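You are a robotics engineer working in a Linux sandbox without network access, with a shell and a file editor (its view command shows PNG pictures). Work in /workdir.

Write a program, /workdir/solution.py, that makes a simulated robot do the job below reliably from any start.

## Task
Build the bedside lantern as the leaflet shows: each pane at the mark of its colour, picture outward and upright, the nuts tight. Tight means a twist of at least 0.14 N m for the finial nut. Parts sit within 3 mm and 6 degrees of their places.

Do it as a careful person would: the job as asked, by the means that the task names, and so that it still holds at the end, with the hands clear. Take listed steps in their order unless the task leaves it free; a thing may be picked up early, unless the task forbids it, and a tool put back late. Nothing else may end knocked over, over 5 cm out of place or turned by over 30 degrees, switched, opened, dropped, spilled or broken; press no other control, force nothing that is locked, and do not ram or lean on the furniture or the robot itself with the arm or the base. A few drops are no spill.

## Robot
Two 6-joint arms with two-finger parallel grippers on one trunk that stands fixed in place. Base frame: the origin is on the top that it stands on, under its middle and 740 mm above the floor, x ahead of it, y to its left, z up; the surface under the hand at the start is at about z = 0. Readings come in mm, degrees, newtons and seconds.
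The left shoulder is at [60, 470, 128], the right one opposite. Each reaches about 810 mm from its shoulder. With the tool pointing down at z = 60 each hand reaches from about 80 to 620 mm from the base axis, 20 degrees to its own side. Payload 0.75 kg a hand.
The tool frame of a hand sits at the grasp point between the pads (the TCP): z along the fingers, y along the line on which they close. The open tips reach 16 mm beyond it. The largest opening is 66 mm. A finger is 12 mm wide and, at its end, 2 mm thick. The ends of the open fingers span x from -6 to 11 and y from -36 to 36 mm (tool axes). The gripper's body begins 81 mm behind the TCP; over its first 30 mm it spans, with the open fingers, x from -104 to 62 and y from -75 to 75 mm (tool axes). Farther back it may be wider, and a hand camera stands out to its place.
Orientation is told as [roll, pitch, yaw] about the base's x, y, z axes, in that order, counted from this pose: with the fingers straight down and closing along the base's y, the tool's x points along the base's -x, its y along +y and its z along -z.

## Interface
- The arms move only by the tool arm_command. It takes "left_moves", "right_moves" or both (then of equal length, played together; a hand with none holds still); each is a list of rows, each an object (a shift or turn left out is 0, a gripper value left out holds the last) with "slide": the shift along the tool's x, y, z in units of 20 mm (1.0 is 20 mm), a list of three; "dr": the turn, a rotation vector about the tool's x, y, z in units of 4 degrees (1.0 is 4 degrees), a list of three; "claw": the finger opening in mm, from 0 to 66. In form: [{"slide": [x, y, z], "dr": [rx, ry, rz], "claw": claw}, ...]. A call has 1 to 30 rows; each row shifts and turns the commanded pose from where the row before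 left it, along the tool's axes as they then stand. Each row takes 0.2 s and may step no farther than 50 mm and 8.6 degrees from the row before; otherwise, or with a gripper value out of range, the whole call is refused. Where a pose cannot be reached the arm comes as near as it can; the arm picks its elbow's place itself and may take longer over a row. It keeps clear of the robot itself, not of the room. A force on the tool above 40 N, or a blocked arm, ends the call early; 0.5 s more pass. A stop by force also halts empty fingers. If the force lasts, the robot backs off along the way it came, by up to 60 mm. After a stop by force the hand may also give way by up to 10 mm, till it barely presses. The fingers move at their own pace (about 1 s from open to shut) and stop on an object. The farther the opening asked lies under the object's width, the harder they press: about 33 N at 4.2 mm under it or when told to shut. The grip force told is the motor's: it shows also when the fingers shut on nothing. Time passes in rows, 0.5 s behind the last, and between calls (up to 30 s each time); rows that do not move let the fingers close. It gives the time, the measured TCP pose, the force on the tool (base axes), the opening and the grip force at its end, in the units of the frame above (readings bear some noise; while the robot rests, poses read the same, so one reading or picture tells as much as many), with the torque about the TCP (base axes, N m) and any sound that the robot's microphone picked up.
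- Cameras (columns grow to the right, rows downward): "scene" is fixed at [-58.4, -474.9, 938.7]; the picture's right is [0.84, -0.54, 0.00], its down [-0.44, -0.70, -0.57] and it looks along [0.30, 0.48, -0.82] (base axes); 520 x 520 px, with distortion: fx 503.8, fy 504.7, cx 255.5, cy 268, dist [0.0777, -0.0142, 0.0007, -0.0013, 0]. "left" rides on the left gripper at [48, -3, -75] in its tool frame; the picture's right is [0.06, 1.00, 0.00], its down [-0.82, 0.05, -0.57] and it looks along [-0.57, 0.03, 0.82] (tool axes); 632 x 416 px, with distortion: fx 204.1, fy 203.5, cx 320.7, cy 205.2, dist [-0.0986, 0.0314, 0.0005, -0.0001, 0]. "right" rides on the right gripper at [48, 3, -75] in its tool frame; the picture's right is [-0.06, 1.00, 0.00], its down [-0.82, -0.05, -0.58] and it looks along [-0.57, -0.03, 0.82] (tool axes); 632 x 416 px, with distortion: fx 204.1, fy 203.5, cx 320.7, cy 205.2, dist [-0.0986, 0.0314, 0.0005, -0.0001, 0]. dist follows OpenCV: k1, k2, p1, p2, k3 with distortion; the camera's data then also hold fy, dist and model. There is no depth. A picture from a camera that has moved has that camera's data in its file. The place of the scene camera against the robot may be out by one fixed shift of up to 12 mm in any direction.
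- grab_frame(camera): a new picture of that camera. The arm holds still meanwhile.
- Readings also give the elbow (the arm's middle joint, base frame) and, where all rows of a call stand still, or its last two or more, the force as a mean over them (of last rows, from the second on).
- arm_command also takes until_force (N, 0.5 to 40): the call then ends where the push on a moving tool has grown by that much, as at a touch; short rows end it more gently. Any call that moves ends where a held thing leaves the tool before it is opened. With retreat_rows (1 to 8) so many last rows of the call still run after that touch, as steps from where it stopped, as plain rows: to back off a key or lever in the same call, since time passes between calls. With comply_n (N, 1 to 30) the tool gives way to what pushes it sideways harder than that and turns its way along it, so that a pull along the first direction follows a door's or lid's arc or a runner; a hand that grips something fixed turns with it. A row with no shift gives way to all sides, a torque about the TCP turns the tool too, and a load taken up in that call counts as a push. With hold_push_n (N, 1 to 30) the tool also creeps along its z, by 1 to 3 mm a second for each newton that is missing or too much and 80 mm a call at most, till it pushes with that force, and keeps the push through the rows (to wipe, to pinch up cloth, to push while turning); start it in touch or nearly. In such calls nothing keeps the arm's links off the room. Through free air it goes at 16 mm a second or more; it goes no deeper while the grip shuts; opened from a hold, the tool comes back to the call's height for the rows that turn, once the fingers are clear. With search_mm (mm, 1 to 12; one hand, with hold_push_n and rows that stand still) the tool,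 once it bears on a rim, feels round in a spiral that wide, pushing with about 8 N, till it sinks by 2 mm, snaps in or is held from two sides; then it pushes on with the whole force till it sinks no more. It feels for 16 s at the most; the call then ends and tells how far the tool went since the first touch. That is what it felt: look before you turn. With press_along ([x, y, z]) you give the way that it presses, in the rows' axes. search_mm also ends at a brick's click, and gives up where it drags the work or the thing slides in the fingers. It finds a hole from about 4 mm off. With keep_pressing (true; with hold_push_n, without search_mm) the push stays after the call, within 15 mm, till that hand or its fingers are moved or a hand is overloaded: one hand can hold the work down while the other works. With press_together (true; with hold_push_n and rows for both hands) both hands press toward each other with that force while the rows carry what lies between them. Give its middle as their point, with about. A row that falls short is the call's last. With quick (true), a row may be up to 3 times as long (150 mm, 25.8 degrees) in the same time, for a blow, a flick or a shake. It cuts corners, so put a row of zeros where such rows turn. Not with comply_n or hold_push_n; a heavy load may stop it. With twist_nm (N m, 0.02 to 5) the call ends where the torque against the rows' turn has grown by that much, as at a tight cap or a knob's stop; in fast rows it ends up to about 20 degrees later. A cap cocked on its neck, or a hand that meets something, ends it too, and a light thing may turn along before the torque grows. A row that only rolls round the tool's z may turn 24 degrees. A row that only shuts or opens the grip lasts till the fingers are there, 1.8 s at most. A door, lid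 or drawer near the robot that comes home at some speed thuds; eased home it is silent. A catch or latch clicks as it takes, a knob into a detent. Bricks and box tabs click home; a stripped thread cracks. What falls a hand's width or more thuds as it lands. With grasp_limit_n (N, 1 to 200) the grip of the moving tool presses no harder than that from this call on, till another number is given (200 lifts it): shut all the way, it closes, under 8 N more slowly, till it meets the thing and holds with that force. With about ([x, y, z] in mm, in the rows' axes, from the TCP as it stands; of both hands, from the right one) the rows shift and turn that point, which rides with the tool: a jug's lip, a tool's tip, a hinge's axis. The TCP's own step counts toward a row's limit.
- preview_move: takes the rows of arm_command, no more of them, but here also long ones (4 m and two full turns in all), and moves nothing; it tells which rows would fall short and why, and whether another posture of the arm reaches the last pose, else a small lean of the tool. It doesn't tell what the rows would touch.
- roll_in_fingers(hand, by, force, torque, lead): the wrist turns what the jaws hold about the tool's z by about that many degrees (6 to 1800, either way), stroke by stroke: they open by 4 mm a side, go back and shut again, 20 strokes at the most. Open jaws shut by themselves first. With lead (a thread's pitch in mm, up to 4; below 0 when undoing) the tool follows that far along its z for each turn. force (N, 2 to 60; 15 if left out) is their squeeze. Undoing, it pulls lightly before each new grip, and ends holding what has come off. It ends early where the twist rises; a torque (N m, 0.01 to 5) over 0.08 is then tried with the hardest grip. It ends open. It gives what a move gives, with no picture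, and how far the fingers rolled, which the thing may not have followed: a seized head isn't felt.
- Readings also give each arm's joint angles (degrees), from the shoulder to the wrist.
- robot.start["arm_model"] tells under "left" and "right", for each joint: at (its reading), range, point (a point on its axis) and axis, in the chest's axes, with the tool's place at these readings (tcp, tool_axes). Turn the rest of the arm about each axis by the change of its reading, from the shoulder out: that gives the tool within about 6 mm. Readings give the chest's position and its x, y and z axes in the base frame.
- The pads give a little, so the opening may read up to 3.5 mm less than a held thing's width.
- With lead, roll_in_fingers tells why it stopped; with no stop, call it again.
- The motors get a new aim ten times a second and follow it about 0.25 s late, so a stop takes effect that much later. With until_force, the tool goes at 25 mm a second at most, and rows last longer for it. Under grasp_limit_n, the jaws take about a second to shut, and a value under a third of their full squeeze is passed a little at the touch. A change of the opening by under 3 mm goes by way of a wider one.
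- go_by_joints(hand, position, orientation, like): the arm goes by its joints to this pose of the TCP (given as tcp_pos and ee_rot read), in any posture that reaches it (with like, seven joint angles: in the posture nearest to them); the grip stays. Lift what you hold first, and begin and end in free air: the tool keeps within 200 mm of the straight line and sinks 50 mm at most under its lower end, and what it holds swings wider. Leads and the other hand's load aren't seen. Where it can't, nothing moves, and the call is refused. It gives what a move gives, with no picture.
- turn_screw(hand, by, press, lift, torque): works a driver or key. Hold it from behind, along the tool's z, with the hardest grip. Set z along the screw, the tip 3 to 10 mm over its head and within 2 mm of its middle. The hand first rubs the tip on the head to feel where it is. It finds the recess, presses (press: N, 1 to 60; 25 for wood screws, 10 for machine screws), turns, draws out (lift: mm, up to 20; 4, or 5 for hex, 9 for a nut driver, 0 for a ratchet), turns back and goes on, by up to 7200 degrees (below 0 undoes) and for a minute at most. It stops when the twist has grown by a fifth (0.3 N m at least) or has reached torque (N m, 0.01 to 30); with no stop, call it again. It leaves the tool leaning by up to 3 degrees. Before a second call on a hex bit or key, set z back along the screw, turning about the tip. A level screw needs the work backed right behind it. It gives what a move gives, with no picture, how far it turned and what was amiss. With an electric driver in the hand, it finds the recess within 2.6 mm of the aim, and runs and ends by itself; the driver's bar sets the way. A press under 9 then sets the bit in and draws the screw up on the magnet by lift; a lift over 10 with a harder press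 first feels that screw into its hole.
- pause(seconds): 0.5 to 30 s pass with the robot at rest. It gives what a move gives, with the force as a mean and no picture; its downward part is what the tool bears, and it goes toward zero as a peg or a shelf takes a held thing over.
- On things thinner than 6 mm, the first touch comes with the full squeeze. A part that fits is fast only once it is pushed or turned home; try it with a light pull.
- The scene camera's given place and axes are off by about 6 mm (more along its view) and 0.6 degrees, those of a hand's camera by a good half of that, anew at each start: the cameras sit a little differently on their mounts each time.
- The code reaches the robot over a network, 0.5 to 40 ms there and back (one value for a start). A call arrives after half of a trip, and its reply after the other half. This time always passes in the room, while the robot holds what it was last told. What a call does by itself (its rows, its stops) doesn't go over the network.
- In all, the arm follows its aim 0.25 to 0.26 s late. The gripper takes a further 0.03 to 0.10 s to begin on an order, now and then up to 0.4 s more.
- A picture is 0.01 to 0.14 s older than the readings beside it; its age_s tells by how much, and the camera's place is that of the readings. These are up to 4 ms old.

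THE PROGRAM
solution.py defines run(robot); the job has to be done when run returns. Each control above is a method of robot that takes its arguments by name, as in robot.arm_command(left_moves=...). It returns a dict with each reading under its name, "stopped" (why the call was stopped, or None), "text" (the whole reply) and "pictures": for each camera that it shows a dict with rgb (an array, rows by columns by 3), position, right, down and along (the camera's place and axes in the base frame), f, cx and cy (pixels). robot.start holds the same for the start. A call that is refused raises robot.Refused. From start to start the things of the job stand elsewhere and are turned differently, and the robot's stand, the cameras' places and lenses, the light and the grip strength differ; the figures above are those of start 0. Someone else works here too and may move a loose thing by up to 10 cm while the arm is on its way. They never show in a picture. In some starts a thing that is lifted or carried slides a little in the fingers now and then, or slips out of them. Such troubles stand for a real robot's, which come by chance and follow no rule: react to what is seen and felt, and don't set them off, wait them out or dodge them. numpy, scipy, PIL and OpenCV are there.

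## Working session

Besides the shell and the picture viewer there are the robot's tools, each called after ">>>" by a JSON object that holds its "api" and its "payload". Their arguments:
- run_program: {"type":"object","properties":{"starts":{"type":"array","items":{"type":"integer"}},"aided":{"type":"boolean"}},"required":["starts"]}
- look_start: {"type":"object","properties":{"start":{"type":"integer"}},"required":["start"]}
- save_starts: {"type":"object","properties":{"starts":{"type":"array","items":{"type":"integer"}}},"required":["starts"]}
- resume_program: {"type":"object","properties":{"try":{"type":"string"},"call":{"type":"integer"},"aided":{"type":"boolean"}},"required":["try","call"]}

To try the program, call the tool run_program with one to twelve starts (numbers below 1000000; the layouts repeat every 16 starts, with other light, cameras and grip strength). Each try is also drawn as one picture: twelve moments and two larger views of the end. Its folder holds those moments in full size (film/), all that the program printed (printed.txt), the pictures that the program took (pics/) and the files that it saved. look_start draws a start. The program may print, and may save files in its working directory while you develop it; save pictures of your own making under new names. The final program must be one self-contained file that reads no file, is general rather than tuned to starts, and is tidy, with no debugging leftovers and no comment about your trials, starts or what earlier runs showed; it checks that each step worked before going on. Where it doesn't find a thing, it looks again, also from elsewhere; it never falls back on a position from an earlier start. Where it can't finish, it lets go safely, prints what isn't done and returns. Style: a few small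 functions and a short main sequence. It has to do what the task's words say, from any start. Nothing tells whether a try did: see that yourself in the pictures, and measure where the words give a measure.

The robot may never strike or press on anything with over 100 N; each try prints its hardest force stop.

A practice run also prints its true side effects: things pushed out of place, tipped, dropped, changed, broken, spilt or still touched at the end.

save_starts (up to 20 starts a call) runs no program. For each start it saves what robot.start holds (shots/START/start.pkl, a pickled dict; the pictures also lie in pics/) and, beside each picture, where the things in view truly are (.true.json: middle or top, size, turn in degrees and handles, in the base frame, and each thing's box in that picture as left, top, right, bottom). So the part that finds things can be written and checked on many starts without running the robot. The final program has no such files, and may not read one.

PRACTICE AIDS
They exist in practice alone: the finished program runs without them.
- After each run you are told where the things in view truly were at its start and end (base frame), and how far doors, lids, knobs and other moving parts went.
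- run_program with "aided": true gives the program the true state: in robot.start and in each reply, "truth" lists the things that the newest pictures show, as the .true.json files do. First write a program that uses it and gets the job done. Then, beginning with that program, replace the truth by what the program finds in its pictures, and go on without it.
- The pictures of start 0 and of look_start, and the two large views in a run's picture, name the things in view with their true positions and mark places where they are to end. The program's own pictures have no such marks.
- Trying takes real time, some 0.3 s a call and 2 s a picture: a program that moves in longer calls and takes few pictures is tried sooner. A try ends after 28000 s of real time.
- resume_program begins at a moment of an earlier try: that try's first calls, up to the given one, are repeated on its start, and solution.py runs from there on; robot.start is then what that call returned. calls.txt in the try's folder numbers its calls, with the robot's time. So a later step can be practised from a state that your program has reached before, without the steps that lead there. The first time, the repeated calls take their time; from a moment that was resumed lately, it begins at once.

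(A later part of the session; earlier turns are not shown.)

```bash
cd /workdir && cat src/e_look.py src/f_plan.py
```

```text
# ---------------------------------------------------------------- looking

def look(photo, things=None):
    """Updates the estimate from a photo. Gives the share of edges found for each thing in view."""
    eye, scene = photo.eye[:3, 3], photo.arm.scene
    things = things or [thing for thing in scene.things if thing.parent not in scene.things and thing.shape.radius > 50]
    ranges = {thing: norm(thing.world[:3, 3] - eye) / thing.shape.radius for thing in things}
    with photo.recalled():
        found = {thing: scene.measure(photo, thing) for thing in sorted(things, key=ranges.get) if ranges[thing] < 28}
    return {thing: share for thing, share in found.items() if share is not None}


def measure_mount(photo):
    """Finds the camera's place on the gripper from the outline of the open fingers."""
    shares = np.linspace(0.05, 0.95, 12)[:, None]
    edges = np.vstack([np.stack([finger[a] + shares * (finger[b] - finger[a]), 0 * shares + (finger[b] - finger[a]) / 12], 1)
                       for finger in fingers(photo.gap) for a, b in ((0, 2), (1, 3), (0, 1))])
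    return photo.arm.scene.measure(photo, photo.arm.tool, edges, 0.6)


def gaze(arm, target, azimuth, dip, distance, roll=0):
    """The tool pose at which the camera sees the target in the free part of its picture."""
    turn = pointing((0, 0, 0), azimuth, 90 - dip)
    eye = target - distance * turn[:3, 2]
    turn = turn @ pose(turn=roll * Z) @ pose(turn=10 * Y)
    return shifted(turn, eye - turn[:3, :3] @ arm.camera.local[:3, 3])


def best_fit(photo, thing, guesses, slack):
    """Fits the thing from each of several poses. Gives the largest share of edges found, and that fit's pose."""
    eye, fits = photo.eye, [(0, guesses[0])]
    for guess in guesses:
        edges = thing.scene.visible_edges(photo, thing, guess)
        if len(edges) >= 12:
            step, _, found = fit_edges(photo, inv(eye) @ guess, edges, np.diag(np.square(slack)))
            fits.append((found, nudged(guess, step)))
    return max(fits, key=first)


# ---------------------------------------------------------------- finding things by their colours

CELL = 3
GRID = np.stack(np.meshgrid(np.arange(-60, 680, CELL), np.arange(-560, 640, CELL), 0, indexing="ij"), -1)[:, :, 0]
MARKS = ("green", "blue", "red", "yellow")
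COLOURS = {  # hue, its tolerance, least saturation, least and greatest brightness against the surroundings
    "green": (112, 30, 0.25, 0.25, 9), "blue": (218, 25, 0.2, 0.25, 9), "red": (5, 12, 0.5, 0.6, 9),
    "yellow": (44, 10, 0.55, 0.7, 9), "wood": (16, 16, 0.22, 0.08, 0.85), "brass": (41, 9, 0.55, 0.15, 9)}

POSTS_IN_JIG = [pose((-120, 140 + 66 * k, BOARD_TOP)) for k in range(4)]
PANES_IN_JIG = [pose((x, y, BOARD_TOP), -1.5 * Y) @ pose(turn=180 * Z) for x in (-20, 100) for y in (170, 305)]
FRAME_IN_JIG = pose((65, -205, 21))
RACKS = Shape([moved(place, box((-8, -45, 0), (8, 45, 16))) for place in PANES_IN_JIG]
              + [moved(FRAME_IN_JIG, box((-75, -75, -12), (75, 75, -6)))], spacing=20)
POST_PLACES = np.array([place[:3, 3] for place in POSTS_IN_JIG])

PATTERNS = {  # colour, height, weight, and the points where to look for it
    BASE: [(colour, BOARD_TOP + BASE_TOP, weight, moved(pose(turn=90 * k * Z), points)) for k, colour in enumerate(MARKS)
           for weight, points in ((0.25, box((68, -15, 0), (72, 15, 0))[::2]), (-0.25, [(45, 0, 0), (95, 0, 0)]))],
    BOARD: [("wood", 29, 0.5, circle(57, 0, 8, FRAME_IN_JIG[:2, 3])), ("wood", 29, -0.25, circle(12, 0, 4, FRAME_IN_JIG[:2, 3])),
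            ("wood", 29, -0.25, circle(105, 0, 8, FRAME_IN_JIG[:2, 3])),
            ("wood", 110, 0.5, POST_PLACES), ("wood", 110, -0.5, POST_PLACES + 33 * Y)],
    ROOF: [("wood", 16, 0.6, circle(42, 0, 4)), ("wood", 16, -0.6, circle(62, 0, 8)), ("brass", 40, 0.5, circle(3, 0, 4))],
    CANDLE: [("white", 38, 2, circle(11, 0, 8)), ("white", 38, -2, circle(34, 0, 12))],
    FRAME: [("wood", 20, 1, circle(57, 0, 8)), ("wood", 20, -0.5, circle(12, 0, 4)), ("wood", 20, -0.5, circle(105, 0, 8))],
    POST: [("wood", height, weight, circle(radius, 0, 4)) for height in (60, 110) for weight, radius in ((0.5, 4), (-0.5, 30))],
    NUT: [("brass", 15, 1, circle(4, 0, 4)), ("brass", 15, -1, circle(24, 0, 8))],
}
PATTERN_YAWS = {BASE: range(0, 360, 6), BOARD: range(-10, 11, 2), ROOF: range(0, 90, 10), FRAME: range(0, 90, 6)}


def coloured(photo, colour):
    """How much each pixel has of this colour."""
    hue, saturation, value = cv2.split(cv2.cvtColor(photo.rgb.astype(np.float32), cv2.COLOR_RGB2HSV))
    value = value / np.percentile(value[photo.free > 0], 80)
    if colour == "white":
        return np.float32(value * (1 - saturation)).clip(0.5)
    middle, tolerance, least, darkest, brightest = COLOURS[colour]
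    return np.float32((abs((hue - middle + 180) % 360 - 180) < tolerance) & (saturation > least)
                      & (darkest < value) & (value < brightest))


def plan_view(photos, colour, height):
    """For each cell of the grid, how much of this colour the photos show at this height over it."""
    total, views = 0.03 * (colour == "white"), 0.05
    for photo in photos:
        points = moved(inv(photo.eye), GRID + height * Z)
        weight = photo.shows(points) * np.minimum(1, (380 / norm(points, axis=-1)) ** 3)
        total += weight * cv2.remap(coloured(photo, colour), np.float32(photo.pixels(points)), None, cv2.INTER_LINEAR)
        views += weight
    view = np.float32(total / views)
    return cv2.GaussianBlur(cv2.dilate(view, np.ones((3, 3))) if colour in MARKS else view, (0, 0), 0.8)


def spot(photos, shape, penalty=0):
    """The score and the pose on the table at which a shape's pattern of colours fits the photos best."""
    views = {(colour, height): None for colour, height, _, _ in PATTERNS[shape]}
    views = {key: plan_view(photos, *key) for key in views}
    options = []
    for yaw in PATTERN_YAWS.get(shape, [0]):
        score = sum(weight / len(points) * np.roll(views[colour, height], -cells, (0, 1))
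                    for colour, height, weight, points in PATTERNS[shape]
                    for cells in (moved(pose(turn=yaw * Z), points)[:, :2] / CELL).round().astype(int)) - penalty
        cell = np.unravel_index(score.argmax(), score.shape)
        options.append((score[cell], pose(GRID[cell], yaw * Z)))
    return max(options, key=first)


def taken(scene, sought=None):
    """The cells of the grid on which other things stand."""
    placed = [(thing.shape, thing.world) for thing in scene.things if sought not in (thing, thing.parent)] + scene.fixtures
    return sum(shape.distances(moved(inv(place), GRID + 20 * Z)) < 10 for shape, place in placed) > 0


# ---------------------------------------------------------------- taking stock

SURVEY = (  # for the right arm: the point looked at, azimuth, dip, distance and roll
    (280, 20, 65, 50, 380, 0), (280, 20, 90, 45, 380, 60), (280, 20, 45, 48, 380, 80), (280, 10, 42, 55, 380, 0),
    (280, 20, 65, 42, 400, -70), (280, 20, 95, 50, 380, -50), (280, -40, 65, 65, 330, 0), (140, -60, 100, 65, 340, 0),
    (420, -230, 30, 65, 330, 0), (430, -400, 5, 65, 330, 0), (250, -330, 40, 85, 320, 0))
PANE_HUES = {"green": 90, "blue": 200, "red": 22, "yellow": 47}


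def survey(arms):
    """Photos of the whole table from both hands."""
    photos = []
    for arm in arms:
        arm.other.park()
        for x, y, azimuth, dip, distance, roll in SURVEY:
            with contextlib.suppress(Mishap):
                arm.travel(gaze(arm, (x, -arm.side * y, 20), -arm.side * azimuth, dip, distance, -arm.side * roll), 66)
                photos.append(arm.photo())
                measure_mount(photos[-1])
    return photos


def find_base(photos, base):
    """Finds the base by its four marks, and ties each photo that shows it well to it."""
    sightings = sorted(((*spot([photo], BASE), photo) for photo in photos), key=first, reverse=True)
    base.put(base.scene.table, shifted(sightings[0][1], BOARD_TOP * Z), (40, 40, 3, 2, 2, 10))
    tied = 0
    for _, rough, photo in sightings[:16]:
        found, frame = best_fit(photo, base, [shifted(rough, BOARD_TOP * Z)], (6, 6, 12, 3, 3, 3))
        if found > 0.65:
            base.scene.hint(photo, base, frame, (2, 2, 3, 1, 1, 1))
            look(photo)
            tied += 1
    return tied >= 2


def pane_hue(photos, pane):
    """The usual hue along the border of a pane's face."""
    face = np.array([(0, y, z) for y in (-38, 38) for z in range(35, 110, 10)] + [(0, y, 105) for y in range(-30, 31, 10)])
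    pixels = []
    for photo in photos:
        points, eye = moved(pane.world, face), photo.eye
        for other in pane.scene.things:
            if other is not pane:
                points = points[~other.shape.hides(moved(inv(other.world), points), moved(inv(other.world), eye[:3, 3]))]
        points = moved(inv(eye), points)
        columns, rows = photo.pixels(points[photo.shows(points)]).round().astype(int).T
        pixels += list(photo.rgb[rows, columns])
    return np.median((cv2.cvtColor(np.float32([pixels]), cv2.COLOR_RGB2HSV)[0, :, 0] + 40) % 360) - 40


def find_jig(photos, scene):
    """Finds the board on which the posts, the panes and the top frame stand ready, and tells the panes apart."""
    score, board = spot(photos, BOARD)
    if score < 0.4:
        raise Failure("the posts and the top frame are not to be seen")
    jig = Node(scene, scene.table, board, (4, 4, 0.3, 0.05, 0.05, 1))
    posts = [Node(scene, jig, place, (1, 1, 0.3, 0.3, 0.3, 1), POST, "post") for place in POSTS_IN_JIG]
    panes = [Node(scene, jig, place, (1, 1, 0.3, 0.3, 1, 1), PANE, "pane") for place in PANES_IN_JIG]
    frame = Node(scene, jig, FRAME_IN_JIG, (1, 1, 0.3, 0.3, 0.3, 1), FRAME, "top frame")
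    for part in posts + panes:
        part.depth = 16
    for photo in photos:
        look(photo)
    scene.board = jig.world
    scene.fixtures += [(shape, jig.world) for shape in (BOARD, RACKS, LEAFLET)]
    hues = {pane: pane_hue(photos, pane) for pane in panes}
    panes = min(itertools.permutations(panes),
                key=lambda order: sum((hues[pane] - PANE_HUES[colour]) ** 2 for pane, colour in zip(order, MARKS)))
    for pane, colour in zip(panes, MARKS):
        pane.name = colour + " pane"
    return posts, panes, frame


def find_loose(photos, scene, shape, name):
    place = spot(photos, shape, taken(scene))[1]
    return Node(scene, scene.table, shifted(place, scene.floor(place[:3, 3]) * Z), ASKEW, shape, name)


def photos_of(arm, target, distance):
    """Photos of a point from up to three sides."""
    outward, photos = heading(target - arm.root[:3, 3]), []
    for turn in (-50, 50, 0):
        for share, back, dip in itertools.product((1, 0.5), (0, 50, 120), (50, 65, 35, 80) if turn else (70, 55, 40, 85)):
            view = gaze(arm, target, outward + turn * share, dip, distance + back)
            if arm.reaches(view) and arm.clearance(arm.solve(view), 66, alone=True) > 20:
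                arm.travel(view, 66)
                photos.append(arm.photo())
                break
    return photos


def joint_fit(photos, thing, frame, slack):
    """Fits the thing to several photos at once. Gives the mean share of edges found, and the pose."""
    for share in (1, 0.6, 0.3):
        views = [(photo, inv(photo.eye) @ frame, thing.scene.visible_edges(photo, thing, frame)) for photo in photos]
        views = [view for view in views if len(view[2]) >= 12]
        if len(views) < 2:
            return 0, frame
        frame = nudged(frame, coarse_step(views, np.diag(np.square(slack) * share ** 2)))
    return np.mean([best_fit(view[0], thing, [frame], (0.6, 0.6, 0.6, 0.3, 0.3, 0.3))[0] for view in views]), frame


def lying(height, lean, middle):
    return [pose(height * Z, yaw * Z) @ pose(turn=lean * Y) @ pose(-middle * Z) for yaw in range(0, 360, 20)]


LEVEL, ASKEW = (3, 3, 3, 0.3, 0.3, 6), (5, 5, 5, 7, 7, 6)
TURNED = [pose(turn=yaw * Z) for yaw in range(0, 90, 15)]
STANDING = {CANDLE: [pose()], NUT: [pose()], ROOF: TURNED, FRAME: TURNED, POST: TURNED}
FALLEN = {CANDLE: lying(19, 90, 20), NUT: lying(10, 116, 9)}


def inspect(arms, thing):
    """Looks closely at the thing's supposed place, and finds how it stands or lies there. Tells if it is there."""
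    shape, middle = thing.shape, moved(thing.world, thing.shape.middle)
    arm = min(arms, key=lambda arm: norm(middle - arm.root[:3, 3]))
    photos = photos_of(arm, middle, 150 + shape.radius)
    ground = pose((*middle[:2], moved(thing.world, shape.points)[:, 2].min()))
    standing = [ground @ attitude for attitude in STANDING.get(shape, ())]
    guesses = [thing.world, *standing, *(ground @ attitude for attitude in FALLEN.get(shape, ()))]
    fits = [(*joint_fit(photos, thing, guess, ASKEW), 0) for guess in guesses]
    fits += [(*joint_fit(photos, thing, guess, LEVEL), 0.07) for guess in standing]
    found, frame, level = max(fits, key=lambda fit: fit[0] + fit[2])
    if found < 0.48:
        return False
    near = norm(frame[:3, 3] - thing.world[:3, 3]) < 5
    thing.put(thing.parent, inv(thing.parent.world) @ frame, np.divide(LEVEL if level else ASKEW, 3), thing.depth * near)
    for photo in photos:
        look(photo, [thing])
    return True


def locate(arms, thing):
    """Finds the thing where it is supposed to be or, failing that, anywhere on the table."""
    if inspect(arms, thing):
        return
    scene = thing.scene
    photos, barred = survey(arms), taken(scene, thing)
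    for _ in range(3 if thing.shape in PATTERNS else 0):
        place = spot(photos, thing.shape, barred)[1]
        thing.put(scene.table, shifted(place, scene.floor(place[:3, 3]) * Z), ASKEW)
        if inspect(arms, thing):
            return
        barred |= norm(GRID - place[:3, 3], axis=-1) < 30
    raise Failure(f"the {thing.name} is not to be found")


# ---------------------------------------------------------------- planning how to carry a part

PAD, HOVER, REGRIP = np.array([3, 0, 11]), 35, 90


class Grasp:
    """A way to hold a part: the tool's pose in the part's frame, and the width between the fingers."""

    def __init__(self, point, yaw, lean, width, cost=0, pad=PAD):
        self.tool = pointing(point, yaw, lean) @ pose(-pad)
        self.width, self.opening, self.cost = width, width + 16, abs(lean) + cost


def leans(*angles):
    return [sign * angle for angle in angles for sign in (1, -1)]


GRASPS = {
    POST: [Grasp((0, 0, 85), 0, lean, 22) for lean in (0, *leans(10, 20, 30, 40), 50)],
    PANE: [Grasp((0, aside, 85), yaw, lean, 3, abs(aside))
           for yaw in (90, 270) for lean in (0, *leans(10, 20, 30, 40)) for aside in (0, 15, -15)],
    FRAME: [Grasp((54.5, 0, 3), yaw, lean, 41) for yaw in (90, 270) for lean in (0, *leans(10, 20, 30))],
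    NUT: [Grasp((0, 0, 9), 0, 0, 19.5, pad=9.5 * Z),
          *(Grasp((0, 0, 8.5), 0, lean, 19.5, pad=PAD + 2 * Z) for lean in leans(20, 40, 70, 90, 116, 140))],
    CANDLE: [Grasp((0, 0, 18), 0, 0, 38), *(Grasp((0, 0, 21), 0, lean, 38) for lean in leans(20, 40, 50, 70, 115)),
             *(Grasp((0, 0, 14), 0, lean, 38) for lean in leans(80, 90))],
    ROOF: [Grasp((0, 0, 35), yaw, lean, 12) for yaw in range(0, 90, 15) for lean in (0, *leans(15, 30))],
}
SYMMETRY = {POST: 4, PANE: 1, FRAME: 4, NUT: 24, CANDLE: 24, ROOF: 4}


class Place:
    """A pose on a parent where a part can rest. For `depth` above it the part is guided."""

    def __init__(self, parent, local, depth=0, plumb=False):
        self.parent, self.local, self.depth, self.plumb = parent, local, depth, plumb

    def above(self, height):
        return self.parent.world @ shifted(self.local, height * Z)

    def turned(self, angle):
        return Place(self.parent, self.local @ pose(turn=angle * Z), self.depth, self.plumb)


def strain(arm, tool):
    """How awkward a pose is for the arm; infinite if it is out of reach."""
    angles = arm.solve(tool)
    room = np.minimum(angles - LOWEST, HIGHEST - angles)
    return np.inf if room.min() < 0 else np.clip((20, 20, 30, 100, 15, 80) - room, 0, None) @ (1, 1, 1.2, 0.3, 1, 0.2)


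def height_over_pads(shape, place, tool):
    return moved(place, shape.points)[:, 2].max() - moved(tool, PAD)[2]


def easiest_hold(thing, arm, grasp, place):
    """The least effort of holding the thing at a place, and the place turned as the part's symmetry allows for that."""
    options, best = [], (np.inf, place)
    for angle in range(0, 360, 360 // SYMMETRY[thing.shape]) if not (place.plumb and grasp.cost) else ():
        turned = place.turned(angle)
        low = turned.above(0) @ grasp.tool
        effort = strain(arm, low)
        if effort < np.inf:
            top = shifted(low, (max(place.depth, height_over_pads(thing.shape, turned.above(0), low)) + HOVER) * Z)
            unwound = 0.6 * (arm.solve(top)[5] - LOWEST[5]) if place.plumb and thing.shape is NUT else 0
            options.append((effort + strain(arm, top) + unwound, turned, low, top))
    for effort, turned, low, top in sorted(options, key=first):
        if effort >= best[0]:
            break
        tips, *body = arm.body(arm.solve(low), grasp.opening)
        body += arm.body(arm.solve(top), grasp.opening) + arm.body(arm.solve(between(low, top, 0.5)), grasp.opening)[1:]
        if ((leeway := thing.scene.clearance([tips], [thing])) > -3 and (room := thing.scene.clearance(body, [thing])) > 5
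                and gap_among(body, arm.other.body(arm.other.solve(arm.other.home), 66)) > 48):
            best = min(best, (effort + 40 * max(1 - leeway, 0) + 6 * max(18 - room, 0), turned), key=first)
    return best


def plan(arms, thing, seats, stops, failed):
    """Arm, grasp, start and end of the first leg of the easiest way to a seat, by way of two stops at most."""
    hold = functools.lru_cache(None)(functools.partial(easiest_hold, thing))
    start, ends = Place(thing.parent, thing.local, thing.depth), [(0, seat) for seat in seats]
    ways = list(itertools.product(arms, GRASPS[thing.shape]))

    def onward(way):
        best = (np.inf, None)
        for rest, end in ends:
            if rest < best[0]:
                best = min(best, (rest + hold(*way, end)[0], end), key=first)
        return best[0] + way[1].cost + 30 * failed.count(way), best[1]

    legs = [(np.inf,)]
    for stage in range(3):
        for way in ways:
            if hold(*way, start)[0] < np.inf:
                effort, end = onward(way)
                legs.append((effort + hold(*way, start)[0] + REGRIP * stage, way, end))
        if stage == 2 or min(legs, key=first)[0] < REGRIP * (stage + 1.3):
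            break
        rests = [(rest, way) for way in ways if (rest := onward(way)[0]) < np.inf]
        ends = sorted(((min(rest + hold(*way, stop)[0] for rest, way in rests), stop) for stop in stops if rests), key=first)
    if min(legs, key=first)[0] == np.inf:
        raise Failure(f"no arm can bring the {thing.name} to its place")
    _, way, end = min(legs, key=first)
    return (*way, hold(*way, start)[1], hold(*way, end)[1], end in seats)


def free_spots(thing):
    """Places on the board and the table where the thing can be set down for a new grip."""
    scene, room, spots = thing.scene, thing.shape.radius + 12, []
    others = [(other.shape, inv(other.world)) for other in scene.things if other is not thing]
    others += [(shape, inv(place)) for shape, place in scene.fixtures if shape not in (TABLE, BOARD)]
    for column, row in itertools.product(range(3, 12), range(-9, 10)):
        point = np.array([40 * column, 40 * row, 25])
        if (scene.floor(point, room) == scene.floor(point, -room)
                and all(shape.distances(moved(frame, point)) > room for shape, frame in others)):
            ground = pose((*point[:2], scene.floor(point) + 1))
            fallen = FALLEN.get(thing.shape, [])[::3] if tilt(thing.world) > 60 and column % 2 and row % 2 else []
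            spots += [Place(scene.table, ground @ attitude) for attitude in (pose(), *fallen)]
    return spots
```

```bash
cd /workdir && cat src/g_handle.py src/h_steps.py; cat devtools.py
```

```text
# ---------------------------------------------------------------- picking and placing

def check_hold(arm, thing):
    """Measures from both hands how the thing sits in the fingers, where it may have slid or swung."""
    if abs(arm.gap + 1.2 - thing.grasp.width) > min(thing.grasp.width / 2, 4):
        raise Mishap(f"the {thing.name} is not between the fingers")
    photos, pad = [arm.photo(), arm.other.photo()], arm.tool.world @ pose(PAD)
    down, fits = unit(-pad[2, :3] * (1, 0, 1)), []
    for slide, swing in itertools.product(range(-10, min(35, int(thing.shape.radius)), 5), (0, 6, -6, 12, -12)):
        guess = pad @ pose(slide * down, swing * Y) @ inv(pad) @ thing.world
        found = sum(best_fit(photo, thing, [guess], (1.5, 1.5, 1.5, 1.5, 1.5, 1.5))[0] for photo in photos)
        fits.append((found - 0.08 * bool(slide or swing) - 0.002 * abs(slide) - 0.004 * abs(swing), guess))
    thing.put(arm.tool, inv(arm.tool.world) @ max(fits, key=first)[1], (1.5, 1.5, 2, 2, 2, 2))
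    for photo in photos:
        if thing.shape is PANE:  # its own hand sees it only edge on
            thing.loosen((0, 2, 2, 2, 0, 0))
        look(photo, [thing])


def carry(arm, thing, place, height):
    """Slides the held thing to a height over its place, and gives the height at which it is then."""
    arm.slide(place.above(height) @ inv(thing.local))
    return moved(inv(place.parent.world), thing.world[:3, 3])[2] - place.local[2, 3]


def draw_out(arm, thing, place, height):
    """Lifts the held thing straight out of its guides."""
    arm.relax()
    for step in (6, 14, 25, *range(45, int(place.depth) + 10, 25)):
        if height < step < place.depth + 10:
            carry(arm, thing, place, step)
    carry(arm, thing, place, place.depth + HOVER)


def pick(arm, thing, grasp, place):
    """Takes the thing from its place and lifts it clear."""
    def hand(height):
        return shifted(thing.world @ grasp.tool, height * Z)

    thing.grasp = grasp
    thing.put(place.parent, place.local, (1, 1, 1, 0.7, 0.7, 1), place.depth)
    top = height_over_pads(thing.shape, thing.world, hand(0))
    arm.travel(hand(top + HOVER), grasp.opening)
    for height in (top + 20, top + 10, 8):
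        if height != top + 10:
            photo = arm.photo()
            look(photo)
            if look(photo, [thing]).get(thing, 1) < 0.3:
                raise Mishap(f"the {thing.name} is not where it was")
        arm.slide(hand(height))
    for _ in range(3):
        arm.slide(hand(0))
        if abs(arm.tool.world[2, 3] - hand(0)[2, 3]) < 1.5:
            break
    arm.steer(PAD, moved(hand(0), PAD))
    arm.grip(0)
    place.local = thing.local
    thing.put(arm.tool, inv(arm.tool.world) @ thing.world, (1, 1.5, 1, 1.5, 1.5, 2))
    draw_out(arm, thing, place, 0)
    check_hold(arm, thing)


def watch(arm, target, poses):
    """Brings the idle arm's camera to where it sees the target from the side, clear of the other arm's poses."""
    busy = [part for tool in poses for part in arm.other.body(arm.other.solve(tool), 66)]
    azimuths = (-45, -60, -90, -120) if arm.side > 0 else (135, 120, 45, 60, 90)
    for azimuth, distance, dip in itertools.product(azimuths, (220, 280, 340), (20, 35)):
        view = gaze(arm, target, azimuth, dip, distance)
        if (arm.reaches(view) and gap_among(arm.body(arm.solve(view), 66), busy) > 45
                and arm.clearance(arm.solve(view), 66) > 20 and arm.route(view, 66)):
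            return arm.travel(view, 66)


def observe(arm, thing, place):
    """Looks from both hands at the thing and at what stands around its place."""
    parent = place.parent
    around = [part for part in arm.scene.things if part.parent is parent and norm(part.local[:2, 3] - place.local[:2, 3]) < 140]
    if parent.shape is BASE:
        parent.loosen((1, 1, 0.1, 0.1, 0.1, 0.5))
        around.append(parent)
    found = [look(arm.photo(), around), look(arm.other.photo(), [*around, thing])]
    if parent.shape is BASE and max(shares.get(parent, 0) for shares in found) < 0.3:
        raise Mishap("the base is not where it was")


def lower(arm, thing, place, free_force):
    """Lowers the held thing step by step from just above its guides, till it is home or meets with resistance."""
    depth = int(place.depth)
    steps = [depth - 2, depth - 6, *range(depth - 14, 15, -22), 8, 3, 0, -2]
    for height in sorted({step for step in steps if -2 <= step < depth}, reverse=True):
        pushed = 0
        while (excess := carry(arm, thing, place, height) - max(height, 0)) > 2:
            pushed += excess
            if arm.force[2] > free_force + 6 or pushed > 22 or arm.reply["stopped"]:
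                return


def set_down(arm, thing, place):
    """Brings the held thing to rest at a place, and sees that it is home."""
    def hand(height):
        return place.above(height) @ inv(thing.local)

    depth = place.depth
    if place.parent.shape is BASE and place.local[2, 3] + depth + HOVER < ROD_TOP:
        arm.travel(arm.raised(hand(depth + HOVER), 110))
        observe(arm, thing, place)
    arm.travel(hand(depth + HOVER))
    if depth:
        poses = [hand(height) @ pose(turn=roll * Z) for height in (0, depth / 2, depth + HOVER)
                 for roll in range(0, 360, 45 if thing.shape is NUT else 360)]
        watch(arm.other, place.above(depth + 15)[:3, 3], poses)
    for _ in range(4):
        observe(arm, thing, place)
        check_hold(arm, thing)
        free_force = 5
        for height in (22, 14, 8, 4, 2):
            if height in (8, 2):
                observe(arm, thing, place)
            carry(arm, thing, place, depth + height)
            free_force = max(free_force, arm.force[2]) if height > 4 else free_force
        arm.steer(thing.local[:3, 3], place.above(depth)[:3, 3])
        lower(arm, thing, place, free_force)
        observe(arm, thing, place)
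        check_hold(arm, thing)
        offset = unpose(inv(place.above(0)) @ thing.world)
        height = moved(inv(place.parent.world), thing.world[:3, 3])[2] - place.local[2, 3]
        if height < 2.5 and (norm(offset[:2]) < 2.5 or not depth):
            return
        draw_out(arm, thing, place, height)
    raise Mishap(f"the {thing.name} does not go in")


def release(arm, thing, place):
    """Lets go and draws the hand away."""
    arm.relax()
    arm.grip(thing.grasp.opening)
    if thing.parent is arm.tool:
        thing.put(place.parent, place.local, (0.5, 0.5, 1, 0.4, 0.4, 1.5), place.depth)
    start = arm.tool.world
    for height in (10, height_over_pads(thing.shape, thing.world, start) + 30):
        arm.slide(shifted(start, height * Z))


def back_off(arm, thing, place):
    """After a mishap: puts the thing back, or else on a free spot, if it is still held, and frees the hand."""
    if thing.parent is arm.tool and arm.gap > thing.grasp.width / 2 - 0.5:
        arm.relax()
        arm.slide(shifted(arm.tool.world, 30 * Z))
        spots = sorted((easiest_hold(thing, arm, thing.grasp, spot) for spot in free_spots(thing)), key=first)
        for place in [place] + [spot for _, spot in spots[:3]]:
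            with contextlib.suppress(Mishap):
                set_down(arm, thing, place)
                break
    release(arm, thing, place)


def bring(arms, base, thing, seats, stops=(), finish=None):
    """Mounts the thing on one of the seats, with new grips at stops as needed, and tries again after a mishap."""
    failed = []
    for _ in range(8):
        if thing.parent is thing.scene.table:
            locate(arms, thing)
        spots = free_spots(thing) if thing.shape in (CANDLE, NUT, ROOF) else []
        arm, grasp, start, end, last = plan(arms, thing, seats, [*stops, *spots], failed)
        try:
            arm.other.park()
            pick(arm, thing, grasp, start)
            set_down(arm, thing, end)
            if last and finish:
                finish(arm, thing, end)
            release(arm, thing, end)
            if last:
                return end
        except Mishap as mishap:
            print(f"Trying again: {mishap}.")
            failed.append((arm, grasp))
            back_off(arm, thing, start)
            locate(arms, base)
            if thing.parent is not thing.scene.table:
                locate(arms, thing)
    raise Failure(f"the {thing.name} could not be mounted")


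# ---------------------------------------------------------------- the steps of the leaflet

SIDES = [pose(turn=90 * k * Z) for k in range(4)]
FRAME_SEAT, NUT_SINK, THREAD, TIGHT = SOCKET + POST_HEIGHT, 3.5, 0.87, 0.22
FRAME_TOP = FRAME_SEAT + FRAME_HEIGHT
SLAB = Shape([box((-80, -80, 5), (80, 80, BASE_TOP))], spacing=10)


def work_site(arms, base):
    """The nearest place to which the base can slide so that it stands firm and an arm can turn each nut."""
    scene = base.scene

    def drawback(shift):
        rods = moved(shifted(base.world, shift), np.vstack(fourfold([(PITCH, PITCH, 0)])))
        reach = max(min(norm((rod - arm.root[:3, 3])[:2]) for arm in arms) for rod in rods)
        overhang = (abs(moved(inv(scene.board), rods)[:, :2]) - BOARD_SIZE / 2).max()
        aside = norm(rods.mean(0)[:2] - (225, 8))
        return 2 * max(reach - 512, 0) + 3 * max(overhang + 6, 0) + 0.4 * aside + 0.05 * norm(shift) + 8 * shift.any()

    def room(shift):
        others = [thing for thing in scene.things if base not in (thing, thing.parent) and thing.parent is not arms[0].tool
                  and thing.parent is not arms[1].tool]
        return min(gap_between(SLAB, shifted(base.world, shift), thing.shape, thing.world) for thing in others)

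    shifts = [np.array([x, y, 0]) for x in range(-160, 161, 8) for y in range(-96, 97, 8)]
    return next(base.world[:3, 3] + shift for shift in sorted(shifts, key=drawback) if not shift.any()
                or all(room(share * shift) > min(18, room(0 * shift) - 1 + 15 * share) for share in np.linspace(1, 0.1, 7)))


def slide_base(arm, candle, seat):
    """Slides the base to the work site by the seated candle."""
    base = seat.parent
    site = work_site((arm, arm.other), base)
    for _ in range(30):
        way, before = (site - base.world[:3, 3]) * (1, 1, 0), candle.world[:3, 3]
        if norm(way) < 6:
            return
        arm.other.park()
        offset = unpose(inv(seat.above(0)) @ candle.world)
        if norm(offset[:2]) > 4:
            draw_out(arm, candle, seat, 0)
            set_down(arm, candle, seat)
            continue
        level = offset[2] + (-1 if offset[2] > 1.5 else np.clip((arm.force[2] - 4) / 4, 0, 2))
        arm.slide(shifted(seat.above(0), unit(way) * min(norm(way), 12) + level * Z) @ inv(candle.local))
        base.local = shifted(base.local, (candle.world[:3, 3] - before) * (1, 1, 0))
        base.loosen((3, 3, 1, 1, 1, 2))
        look(arm.photo(), [base, candle])
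    raise Mishap("the base does not slide")


def tighten(arm, nut, seat):
    """Turns the nut down in strokes of the last joint, with a new grip between them, till it resists."""
    base, twists, turned = seat.parent, [], 0
    for _ in range(12):
        while arm.aim[5] < 159:
            extra = np.array(twists[-3:]) - np.median(twists or 0)
            step = min(5 if np.any(extra > 0.08) else 18, 160 - arm.aim[5])
            if not arm.roll(arm.aim[5] + step) or arm.gap < 12:
                raise Mishap("the nut has slipped from the fingers")
            turned += step
            twists.append(arm.twist)
            if len(twists) > 20 and min(twists[-2:]) - np.median(twists) > TIGHT:
                nut.put(base, shifted(seat.local, (FRAME_TOP - seat.local[2, 3]) * Z), (0.3, 0.3, 0.5, 0.3, 0.3, 1))
                return
        arm.grip(36)
        nut.put(base, shifted(seat.local, (1.3 - min(turned / 360 * THREAD, 5.8)) * Z), (0.4, 0.4, 0.7, 0.5, 0.5, 1))
        arm.roll(-160)
        base.loosen((1.5, 1.5, 0.1, 0.05, 0.05, 1))
        look(arm.photo(), [base, nut])
        for _ in range(3):
            error = FRAME_TOP + 19.5 - moved(inv(base.world), arm.tool.world[:3, 3])[2]
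            if abs(error) > 1.2:
                arm.slide(shifted(arm.tool.world, error * Z))
        arm.steer((1, 0, 10), nut.world[:3, 3])
        arm.grip(0)
    raise Mishap("a nut turns without getting tight")


def farthest_first(arm, seats):
    return sorted(seats, key=lambda seat: -norm(seat.above(0)[:3, 3] - arm.root[:3, 3]))


def mount_candle(arms, base, candle):
    bring(arms, base, candle, [Place(base, pose(SOCKET * Z), BASE_TOP - SOCKET, plumb=True)], finish=slide_base)


def mount_posts(arms, base, posts):
    rods = farthest_first(arms[0], [Place(base, side @ pose((PITCH, PITCH, SOCKET)), ROD_TOP - SOCKET) for side in SIDES])
    for index, post in enumerate(posts):
        bring(arms, base, post, [rods[index]], rods[index + 1:])


def mount_panes(arms, base, panes):
    panes = {Place(base, side @ pose((PITCH, 0, BASE_TOP)), FRAME_SEAT - BASE_TOP): pane for side, pane in zip(SIDES, panes)}
    slots = farthest_first(arms[0], panes)
    for index, slot in enumerate(slots):
        bring(arms, base, panes[slot], [slot], [stop.turned(angle) for stop in slots[index + 1:] for angle in (0, 180)])


def mount_frame(arms, base, frame):
    bring(arms, base, frame, [Place(base, pose(FRAME_SEAT * Z), ROD_TOP - FRAME_SEAT)])


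def mount_nuts(arms, base, nuts):
    rods = [Place(base, side @ pose((PITCH, PITCH, ROD_TOP - NUT_SINK)), NUT_SINK, plumb=True) for side in SIDES]
    ledges = [Place(base, side @ pose((PITCH + 3, 0, FRAME_TOP + 1))) for side in SIDES]
    for nut in nuts:
        done = bring(arms, base, nut, rods, ledges, tighten)
        rods = [rod for rod in rods if norm(rod.local[:3, 3] - done.local[:3, 3]) > 1]


def mount_roof(arms, base, roof):
    bring(arms, base, roof, [Place(base, pose((FRAME_TOP - 6) * Z), 6)])


def take_stock(arms):
    """Finds the base and, in the leaflet's order, the parts for each step."""
    scene = arms[0].scene
    base, photos = Node(scene, scene.table, pose((0, 0, -500)), shape=BASE, name="base"), []
    for _ in range(2):
        photos += survey(arms)
        if find_base(photos, base):
            break
    else:
        raise Failure("the base is not to be found")
    posts, panes, frame = find_jig(photos, scene)
    roof, candle = find_loose(photos, scene, ROOF, "roof"), find_loose(photos, scene, CANDLE, "candle")
    nuts = [find_loose(photos, scene, NUT, "nut") for _ in SIDES]
    return base, (candle, posts, panes, frame, nuts, roof)


STEPS = {"candle": mount_candle, "posts": mount_posts, "panes": mount_panes, "top frame": mount_frame,
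         "nuts": mount_nuts, "roof": mount_roof}


def wake(robot):
    """Both arms, raised clear of whatever may stand on the table."""
    scene = Scene()
    arms = [Arm(robot, scene, name) for name in ("left", "right")]
    for arm, other in (arms, arms[::-1]):
        arm.other = other
        arm.slide(arm.raised(arm.tool.world, max(0, 260 - arm.tool.world[2, 3])))
    return arms


def run(robot):
    arms, to_do = wake(robot), list(STEPS)
    try:
        base, parts = take_stock(arms)
        for (name, step), part in zip(STEPS.items(), parts):
            step(arms, base, part)
            to_do.remove(name)
        print("The lantern is built.")
    except (Failure, robot.Refused) as failure:
        print(f"Stopped: {failure}. Not done: {', '.join(to_do)}.")
    for arm in arms:
        with contextlib.suppress(Mishap, robot.Refused):
            arm.park()
import sys,pickle,json,time,glob,traceback
sys.path[:0]=['/workdir','/workdir/tools']
import main as M
from main import *
np.set_printoptions(suppress=True,linewidth=200,precision=2)
def draw(photo,things,sc=2,flip=True):
    s=photo.arm.scene; im=cv2.resize((255*(photo.rgb/255.)**.7).astype(np.uint8)[...,::-1],None,fx=sc,fy=sc,interpolation=cv2.INTER_CUBIC); eye=photo.eye
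    for t in things:
        E=s.visible_edges(photo,t,t.world)
        for u in photo.pixels(moved(inv(eye)@t.world,E[:,0])): cv2.circle(im,tuple(np.int32(((u+.5)*sc-.5)*16)),10,(0,255,0),-1,cv2.LINE_AA,4)
    return im[::-1,::-1].copy() if flip else im
class Fake:
    def __init__(s,i): s.start=pickle.load(open(f'/workdir/shots/{i}/start.pkl','rb'))
def sd(scene,a,b):
    e=inv(adjoint(a.world))@(a.twists()-b.twists()); return np.sqrt(np.diag(e@scene.cov@e.T))
TRUTH={}
class Rec:
    """counts calls, so that a state can be saved for resume_program"""
    def __init__(s,robot,n=0): s.__dict__['r']=robot; s.__dict__['n']=[n]
    def __getattr__(s,k):
        if k in('start','Refused'): return getattr(s.r,k)
        def call(**kw):
            s.n[0]+=1; r=getattr(s.r,k)(**kw)
            if k=='grab_frame' and r.get('truth'): TRUTH['now']=r['truth']
            if k=='go_by_joints': log(s.n[0],'  go_by_joints',kw['hand'],r['stopped'],'clock',r['clock'])
            return r
        return call
SHAPES={v:k for k,v in vars(M).items() if isinstance(v,Shape)}
def shape_named(n): return getattr(M,n) if isinstance(n,str) else jaws(n)
def save(name,robot,state):
    import copyreg
    copyreg.pickle(Rec,lambda o:(int,()))
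    copyreg.pickle(Shape,lambda o:(shape_named,(SHAPES.get(o,66),)))
    for a in state['arms']: a.reply={k:v for k,v in a.reply.items() if k!='pictures'}
    pickle.dump(dict(state,n=robot.n[0]),open(name+'.pkl','wb')); log('saved',name,'at call',robot.n[0])
def load(path,robot=None):
    st=pickle.load(open(path,'rb'))
    for a in st['arms']: a.robot=robot
    if robot: robot.n[0]=st['n']
    return st
LOG=[None]
def log(*a):
    if LOG[0] is None: LOG[0]=open('log.txt','w')
    print(*a,file=LOG[0],flush=True)
def f1(v,n=1): return '['+' '.join(f'{x:.{n}f}' for x in v)+']'
def true_of(t):
    c=moved(t.world,t.shape.middle); T=[x for x in TRUTH.get('now',()) if x['name'].endswith(t.name.split()[-1])]
    if not T: return ''
    x=min(T,key=lambda x:norm(x['centre']-c)); return f"true{f1(x['centre'],0)}y{x.get('yaw')}t{x.get('tilt')} d{f1(x['centre']-c,0)}"
def hook(robot,st,pictures=True):
    look0,carry0,plan0,play0,inspect0,site0,bring0=M.look,M.carry,M.plan,M.Arm.play,M.inspect,M.work_site,M.bring
    def look(photo,things=None):
        sc=photo.arm.scene; before={t:inv(photo.eye)@t.world for t in sc.things}; r=look0(photo,things)
        log(robot.n[0],' look',photo.arm.name[0],*[f"{t.name.replace(' pane','')}:{v:.2f}/{norm(unpose(inv(before[t])@inv(photo.eye)@t.world)[:3]):.1f}" for t,v in r.items()])
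        if pictures and 'parts' in st: cv2.imwrite(f'o{robot.n[0]:04d}{photo.arm.name[0]}.jpg',draw(photo,list(r)),[cv2.IMWRITE_JPEG_QUALITY,80])
        return r
    def carry(arm,thing,place,h):
        r=carry0(arm,thing,place,h); log(robot.n[0],'  carry',round(h,1),'->',round(r,1),f1(unpose(inv(place.above(h))@thing.world)),'F',f1(arm.force,0),'gap',arm.gap,arm.reply['stopped'] or ''); return r
    def plan(arms,t,*a,**k):
        t0=time.process_time(); r=plan0(arms,t,*a,**k); lean=round(tilt(r[1].tool@pose(turn=180*Y)))*np.sign(r[1].tool[2,0])
        log(robot.n[0],'PLAN',t.name,f1(t.world[:3,3],0),r[0].name,'lean',lean,'effort',[round(easiest_hold(t,r[0],r[1],p)[0]) for p in r[2:4]],'to',f1(r[3].above(0)[:3,3],0),'last' if r[4] else 'STOP',round(time.process_time()-t0,1),'s'); return r
    def inspect(arms,t):
        r=inspect0(arms,t); log(robot.n[0],'INSPECT',t.name,r,f1(t.world[:3,3]),'tilt',round(tilt(t.world)),true_of(t)); return r
    def site(arms,b):
        r=site0(arms,b); log('SITE',f1(r),'from',f1(unpose(b.world))); return r
    def bring(arms,base,t,*a,**k):
        r=bring0(arms,base,t,*a,**k); st['done']=st.get('done',0)+1; log(robot.n[0],'DONE',t.name,'t',arms[0].reply['clock'],'cpu',round(time.process_time()),'base',f1(unpose(base.world))); save('s%02d'%st['done'],robot,st); return r
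    J=open('joints.txt','w')
    def play(arm,path,*a,**k):
        a0,q0=arm.aim,arm.joints.angles; r=play0(arm,path,*a,**k)
        print(robot.n[0],arm.name[0],len(path),f"{arm.reply['clock']:.1f}",'d',f1(arm.aim-a0,2),'lead',f1(arm.aim-arm.joints.angles,2),'q',f1(arm.joints.angles,0),'p',f1(arm.tool.world[:3,3]),'F',f1(arm.force,0),'M',f1(arm.reply[arm.name+'_moment'],2),'gap',arm.gap,arm.reply[arm.name+'_grip_force'],*[l for l in arm.reply['text'].split('\n') if not l.startswith(('left_','right_','clock','chest','left joints','right joints','stops so far'))],file=J,flush=True)
        if not r: log(robot.n[0],'STOPPED',arm.name,arm.reply['stopped'])
        return r
    M.look,M.carry,M.plan,M.Arm.play,M.inspect,M.work_site,M.bring=look,carry,plan,play,inspect,site,bring
    for n in ('pick','set_down','release','watch','check_hold','tighten','slide_base','back_off'):
        def wrap(f,n=n):
            def g(arm,*a,**k):
                try: r=f(arm,*a,**k)
                except Failure as e: log(robot.n[0],'MISHAP in',n,e); raise
                t=a[0]; log(robot.n[0],n.upper(),arm.name[0],'t',arm.reply['clock'],'gap',arm.gap,f1(arm.tool.world[:3,3]),*((f1(unpose(t.local@t.grasp.tool if t.parent is arm.tool else t.local)),true_of(t)) if isinstance(t,Node) else ())); return r
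            return g
        setattr(M,n,wrap(getattr(M,n)))
    stock0=M.take_stock
    def take_stock(arms):
        st['arms']=arms; r=stock0(arms); st['base'],st['parts']=r; log(robot.n[0],'STOCK',*[t.name+f1(t.world[:3,3],0) for t in arms[0].scene.things]); save('s00',robot,st); return r
    M.take_stock=take_stock
@contextlib.contextmanager
def guard(robot,st):
    try: yield
    except Exception as e:
        tb=e.__traceback__; loc={}
        while tb:
            loc.update({k:v for k,v in tb.tb_frame.f_locals.items() if isinstance(v,(np.ndarray,Node,Arm,Grasp,Place,float))}); tb=tb.tb_next
        log(traceback.format_exc()); print('CRASH',repr(e)); save('crash',robot,dict(st,loc=loc))
def explain(a,way,claw=66):
    sc=a.scene; held=a.held
    for p,q_ in zip(way,way[1:]):
      for q in np.linspace(p,q_,6):
        body=a.body(q,claw); body+=[(t.shape,body[0][1]@t.local) for t in held]
        obs=[(t.shape,t.world,t.name) for t in sc.things if t not in held]+[(*f,SHAPES[f[0]]) for i,f in enumerate(sc.fixtures)]+[(*b,'other') for b in a.other.body(a.other.joints.angles,a.other.gap)]
        g=sorted((round(gap_between(*b,*o[:2])),i,o[2]) for o in obs for i,b in enumerate(body))
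        print(f1(body[0][1][:3,3],0),f1(q,0),g[:3])
def full(robot):
    robot=Rec(robot); st={}; hook(robot,st)
    with guard(robot,st): M.run(robot)
    log('END',robot.n[0],'cpu',round(time.process_time()))
```

```bash
cd /workdir/runs/038_start0 && grep -n 'DONE\|PLAN\|MISHAP' log.txt | cut -c1-170; cat printed.txt | head -20; ls | head -5
```

```text
46:56 PLAN candle [120 -89 2] right lean -0.0 effort [0, 12] to [271 26 27] last 1.7 s
87:106 DONE candle t 116.5 cpu 21 base [270.9 25.9 8.7 -0.3 0.1 -12.3]
89:106 PLAN post [223 189 9] left lean -30.0 effort [2, 106] to [313 -39 27] last 0.7 s
138:164 DONE post t 195.3 cpu 26 base [270.4 26.4 8.8 -0.3 0.0 -12.1]
140:164 PLAN post [223 256 9] left lean -20.0 effort [0, 9] to [205 -16 27] last 0.2 s
187:216 DONE post t 251.3 cpu 32 base [270.8 26.9 8.8 -0.2 0.1 -12.3]
189:216 PLAN post [223 322 9] left lean -20.0 effort [5, 6] to [336 69 27] last 0.3 s
236:275 DONE post t 308.5 cpu 37 base [270.2 26.3 8.8 -0.1 0.0 -12.3]
238:275 PLAN post [223 388 9] left lean -0.0 effort [1, 3] to [228 92 27] last 0.2 s
284:331 DONE post t 363.2 cpu 42 base [270.4 26.3 8.9 -0.1 0.2 -12.4]
286:331 PLAN yellow pane [324 219 9] left lean -10.0 effort [20, 0] to [217 38 31] STOP 1.5 s
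333:382 PLAN yellow pane [217 38 31] right lean -10.0 effort [30, 28] to [259 -28 31] last 0.3 s
383:441 DONE yellow pane t 454.5 cpu 52 base [271.1 25.4 9.2 -0.3 0.2 -12.6]
385:441 PLAN green pane [324 354 10] left lean 20.0 effort [0, 71] to [325 14 31] last 0.5 s
556:632 MISHAP in set_down the green pane does not go in
660:744 MISHAP in set_down the green pane does not go in
Trying again: the green pane does not go in.
Stopped: the green pane is not to be found. Not done: panes, top frame, nuts, roof.
calls.txt
film
film.png
joints.txt
log.txt
```

```bash
cd /workdir/runs/038_start3 && grep -n 'DONE\|PLAN\|MISHAP' log.txt | cut -c1-170; cat printed.txt | head -20
```

```text
46:56 PLAN candle [86 23 1] left lean -20.0 effort [0, 0] to [120 -40 1] STOP 5.6 s
83:105 PLAN candle [123 -36 -0] left lean -0.0 effort [0, 14] to [324 3 27] last 1.4 s
133:168 DONE candle t 197.4 cpu 32 base [235.7 10.6 8.5 0.0 -0.2 -0.5]
135:168 PLAN post [222 143 9] left lean -0.0 effort [0, 4] to [181 66 26] STOP 0.7 s
181:222 PLAN post [178 66 27] right lean -20.0 effort [32, 0] to [287 -44 27] last 0.2 s
233:281 DONE post t 280.5 cpu 41 base [232.7 10.4 8.9 0.0 0.1 -0.3]
235:281 PLAN post [221 209 9] left lean -20.0 effort [0, 19] to [177 -44 27] last 0.3 s
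286:342 DONE post t 364.4 cpu 47 base [232.1 12.2 9.0 0.5 -0.7 -1.4]
288:342 PLAN post [221 275 9] left lean -10.0 effort [0, 9] to [288 66 28] last 0.2 s
335:399 DONE post t 420.4 cpu 51 base [233.1 11.7 9.2 0.2 -0.6 -1.0]
337:399 PLAN post [221 341 9] left lean -0.0 effort [0, 2] to [179 68 27] last 0.2 s
384:454 DONE post t 473.2 cpu 56 base [231.9 11.7 8.9 -0.0 -0.1 -1.0]
386:454 PLAN yellow pane [322 173 9] left lean -10.0 effort [23, 4] to [177 13 31] STOP 1.6 s
551:633 MISHAP in set_down the yellow pane does not go in
662:753 MISHAP in set_down the yellow pane does not go in
Trying again: the yellow pane does not go in.
Stopped: the yellow pane is not to be found. Not done: panes, top frame, nuts, roof.
```

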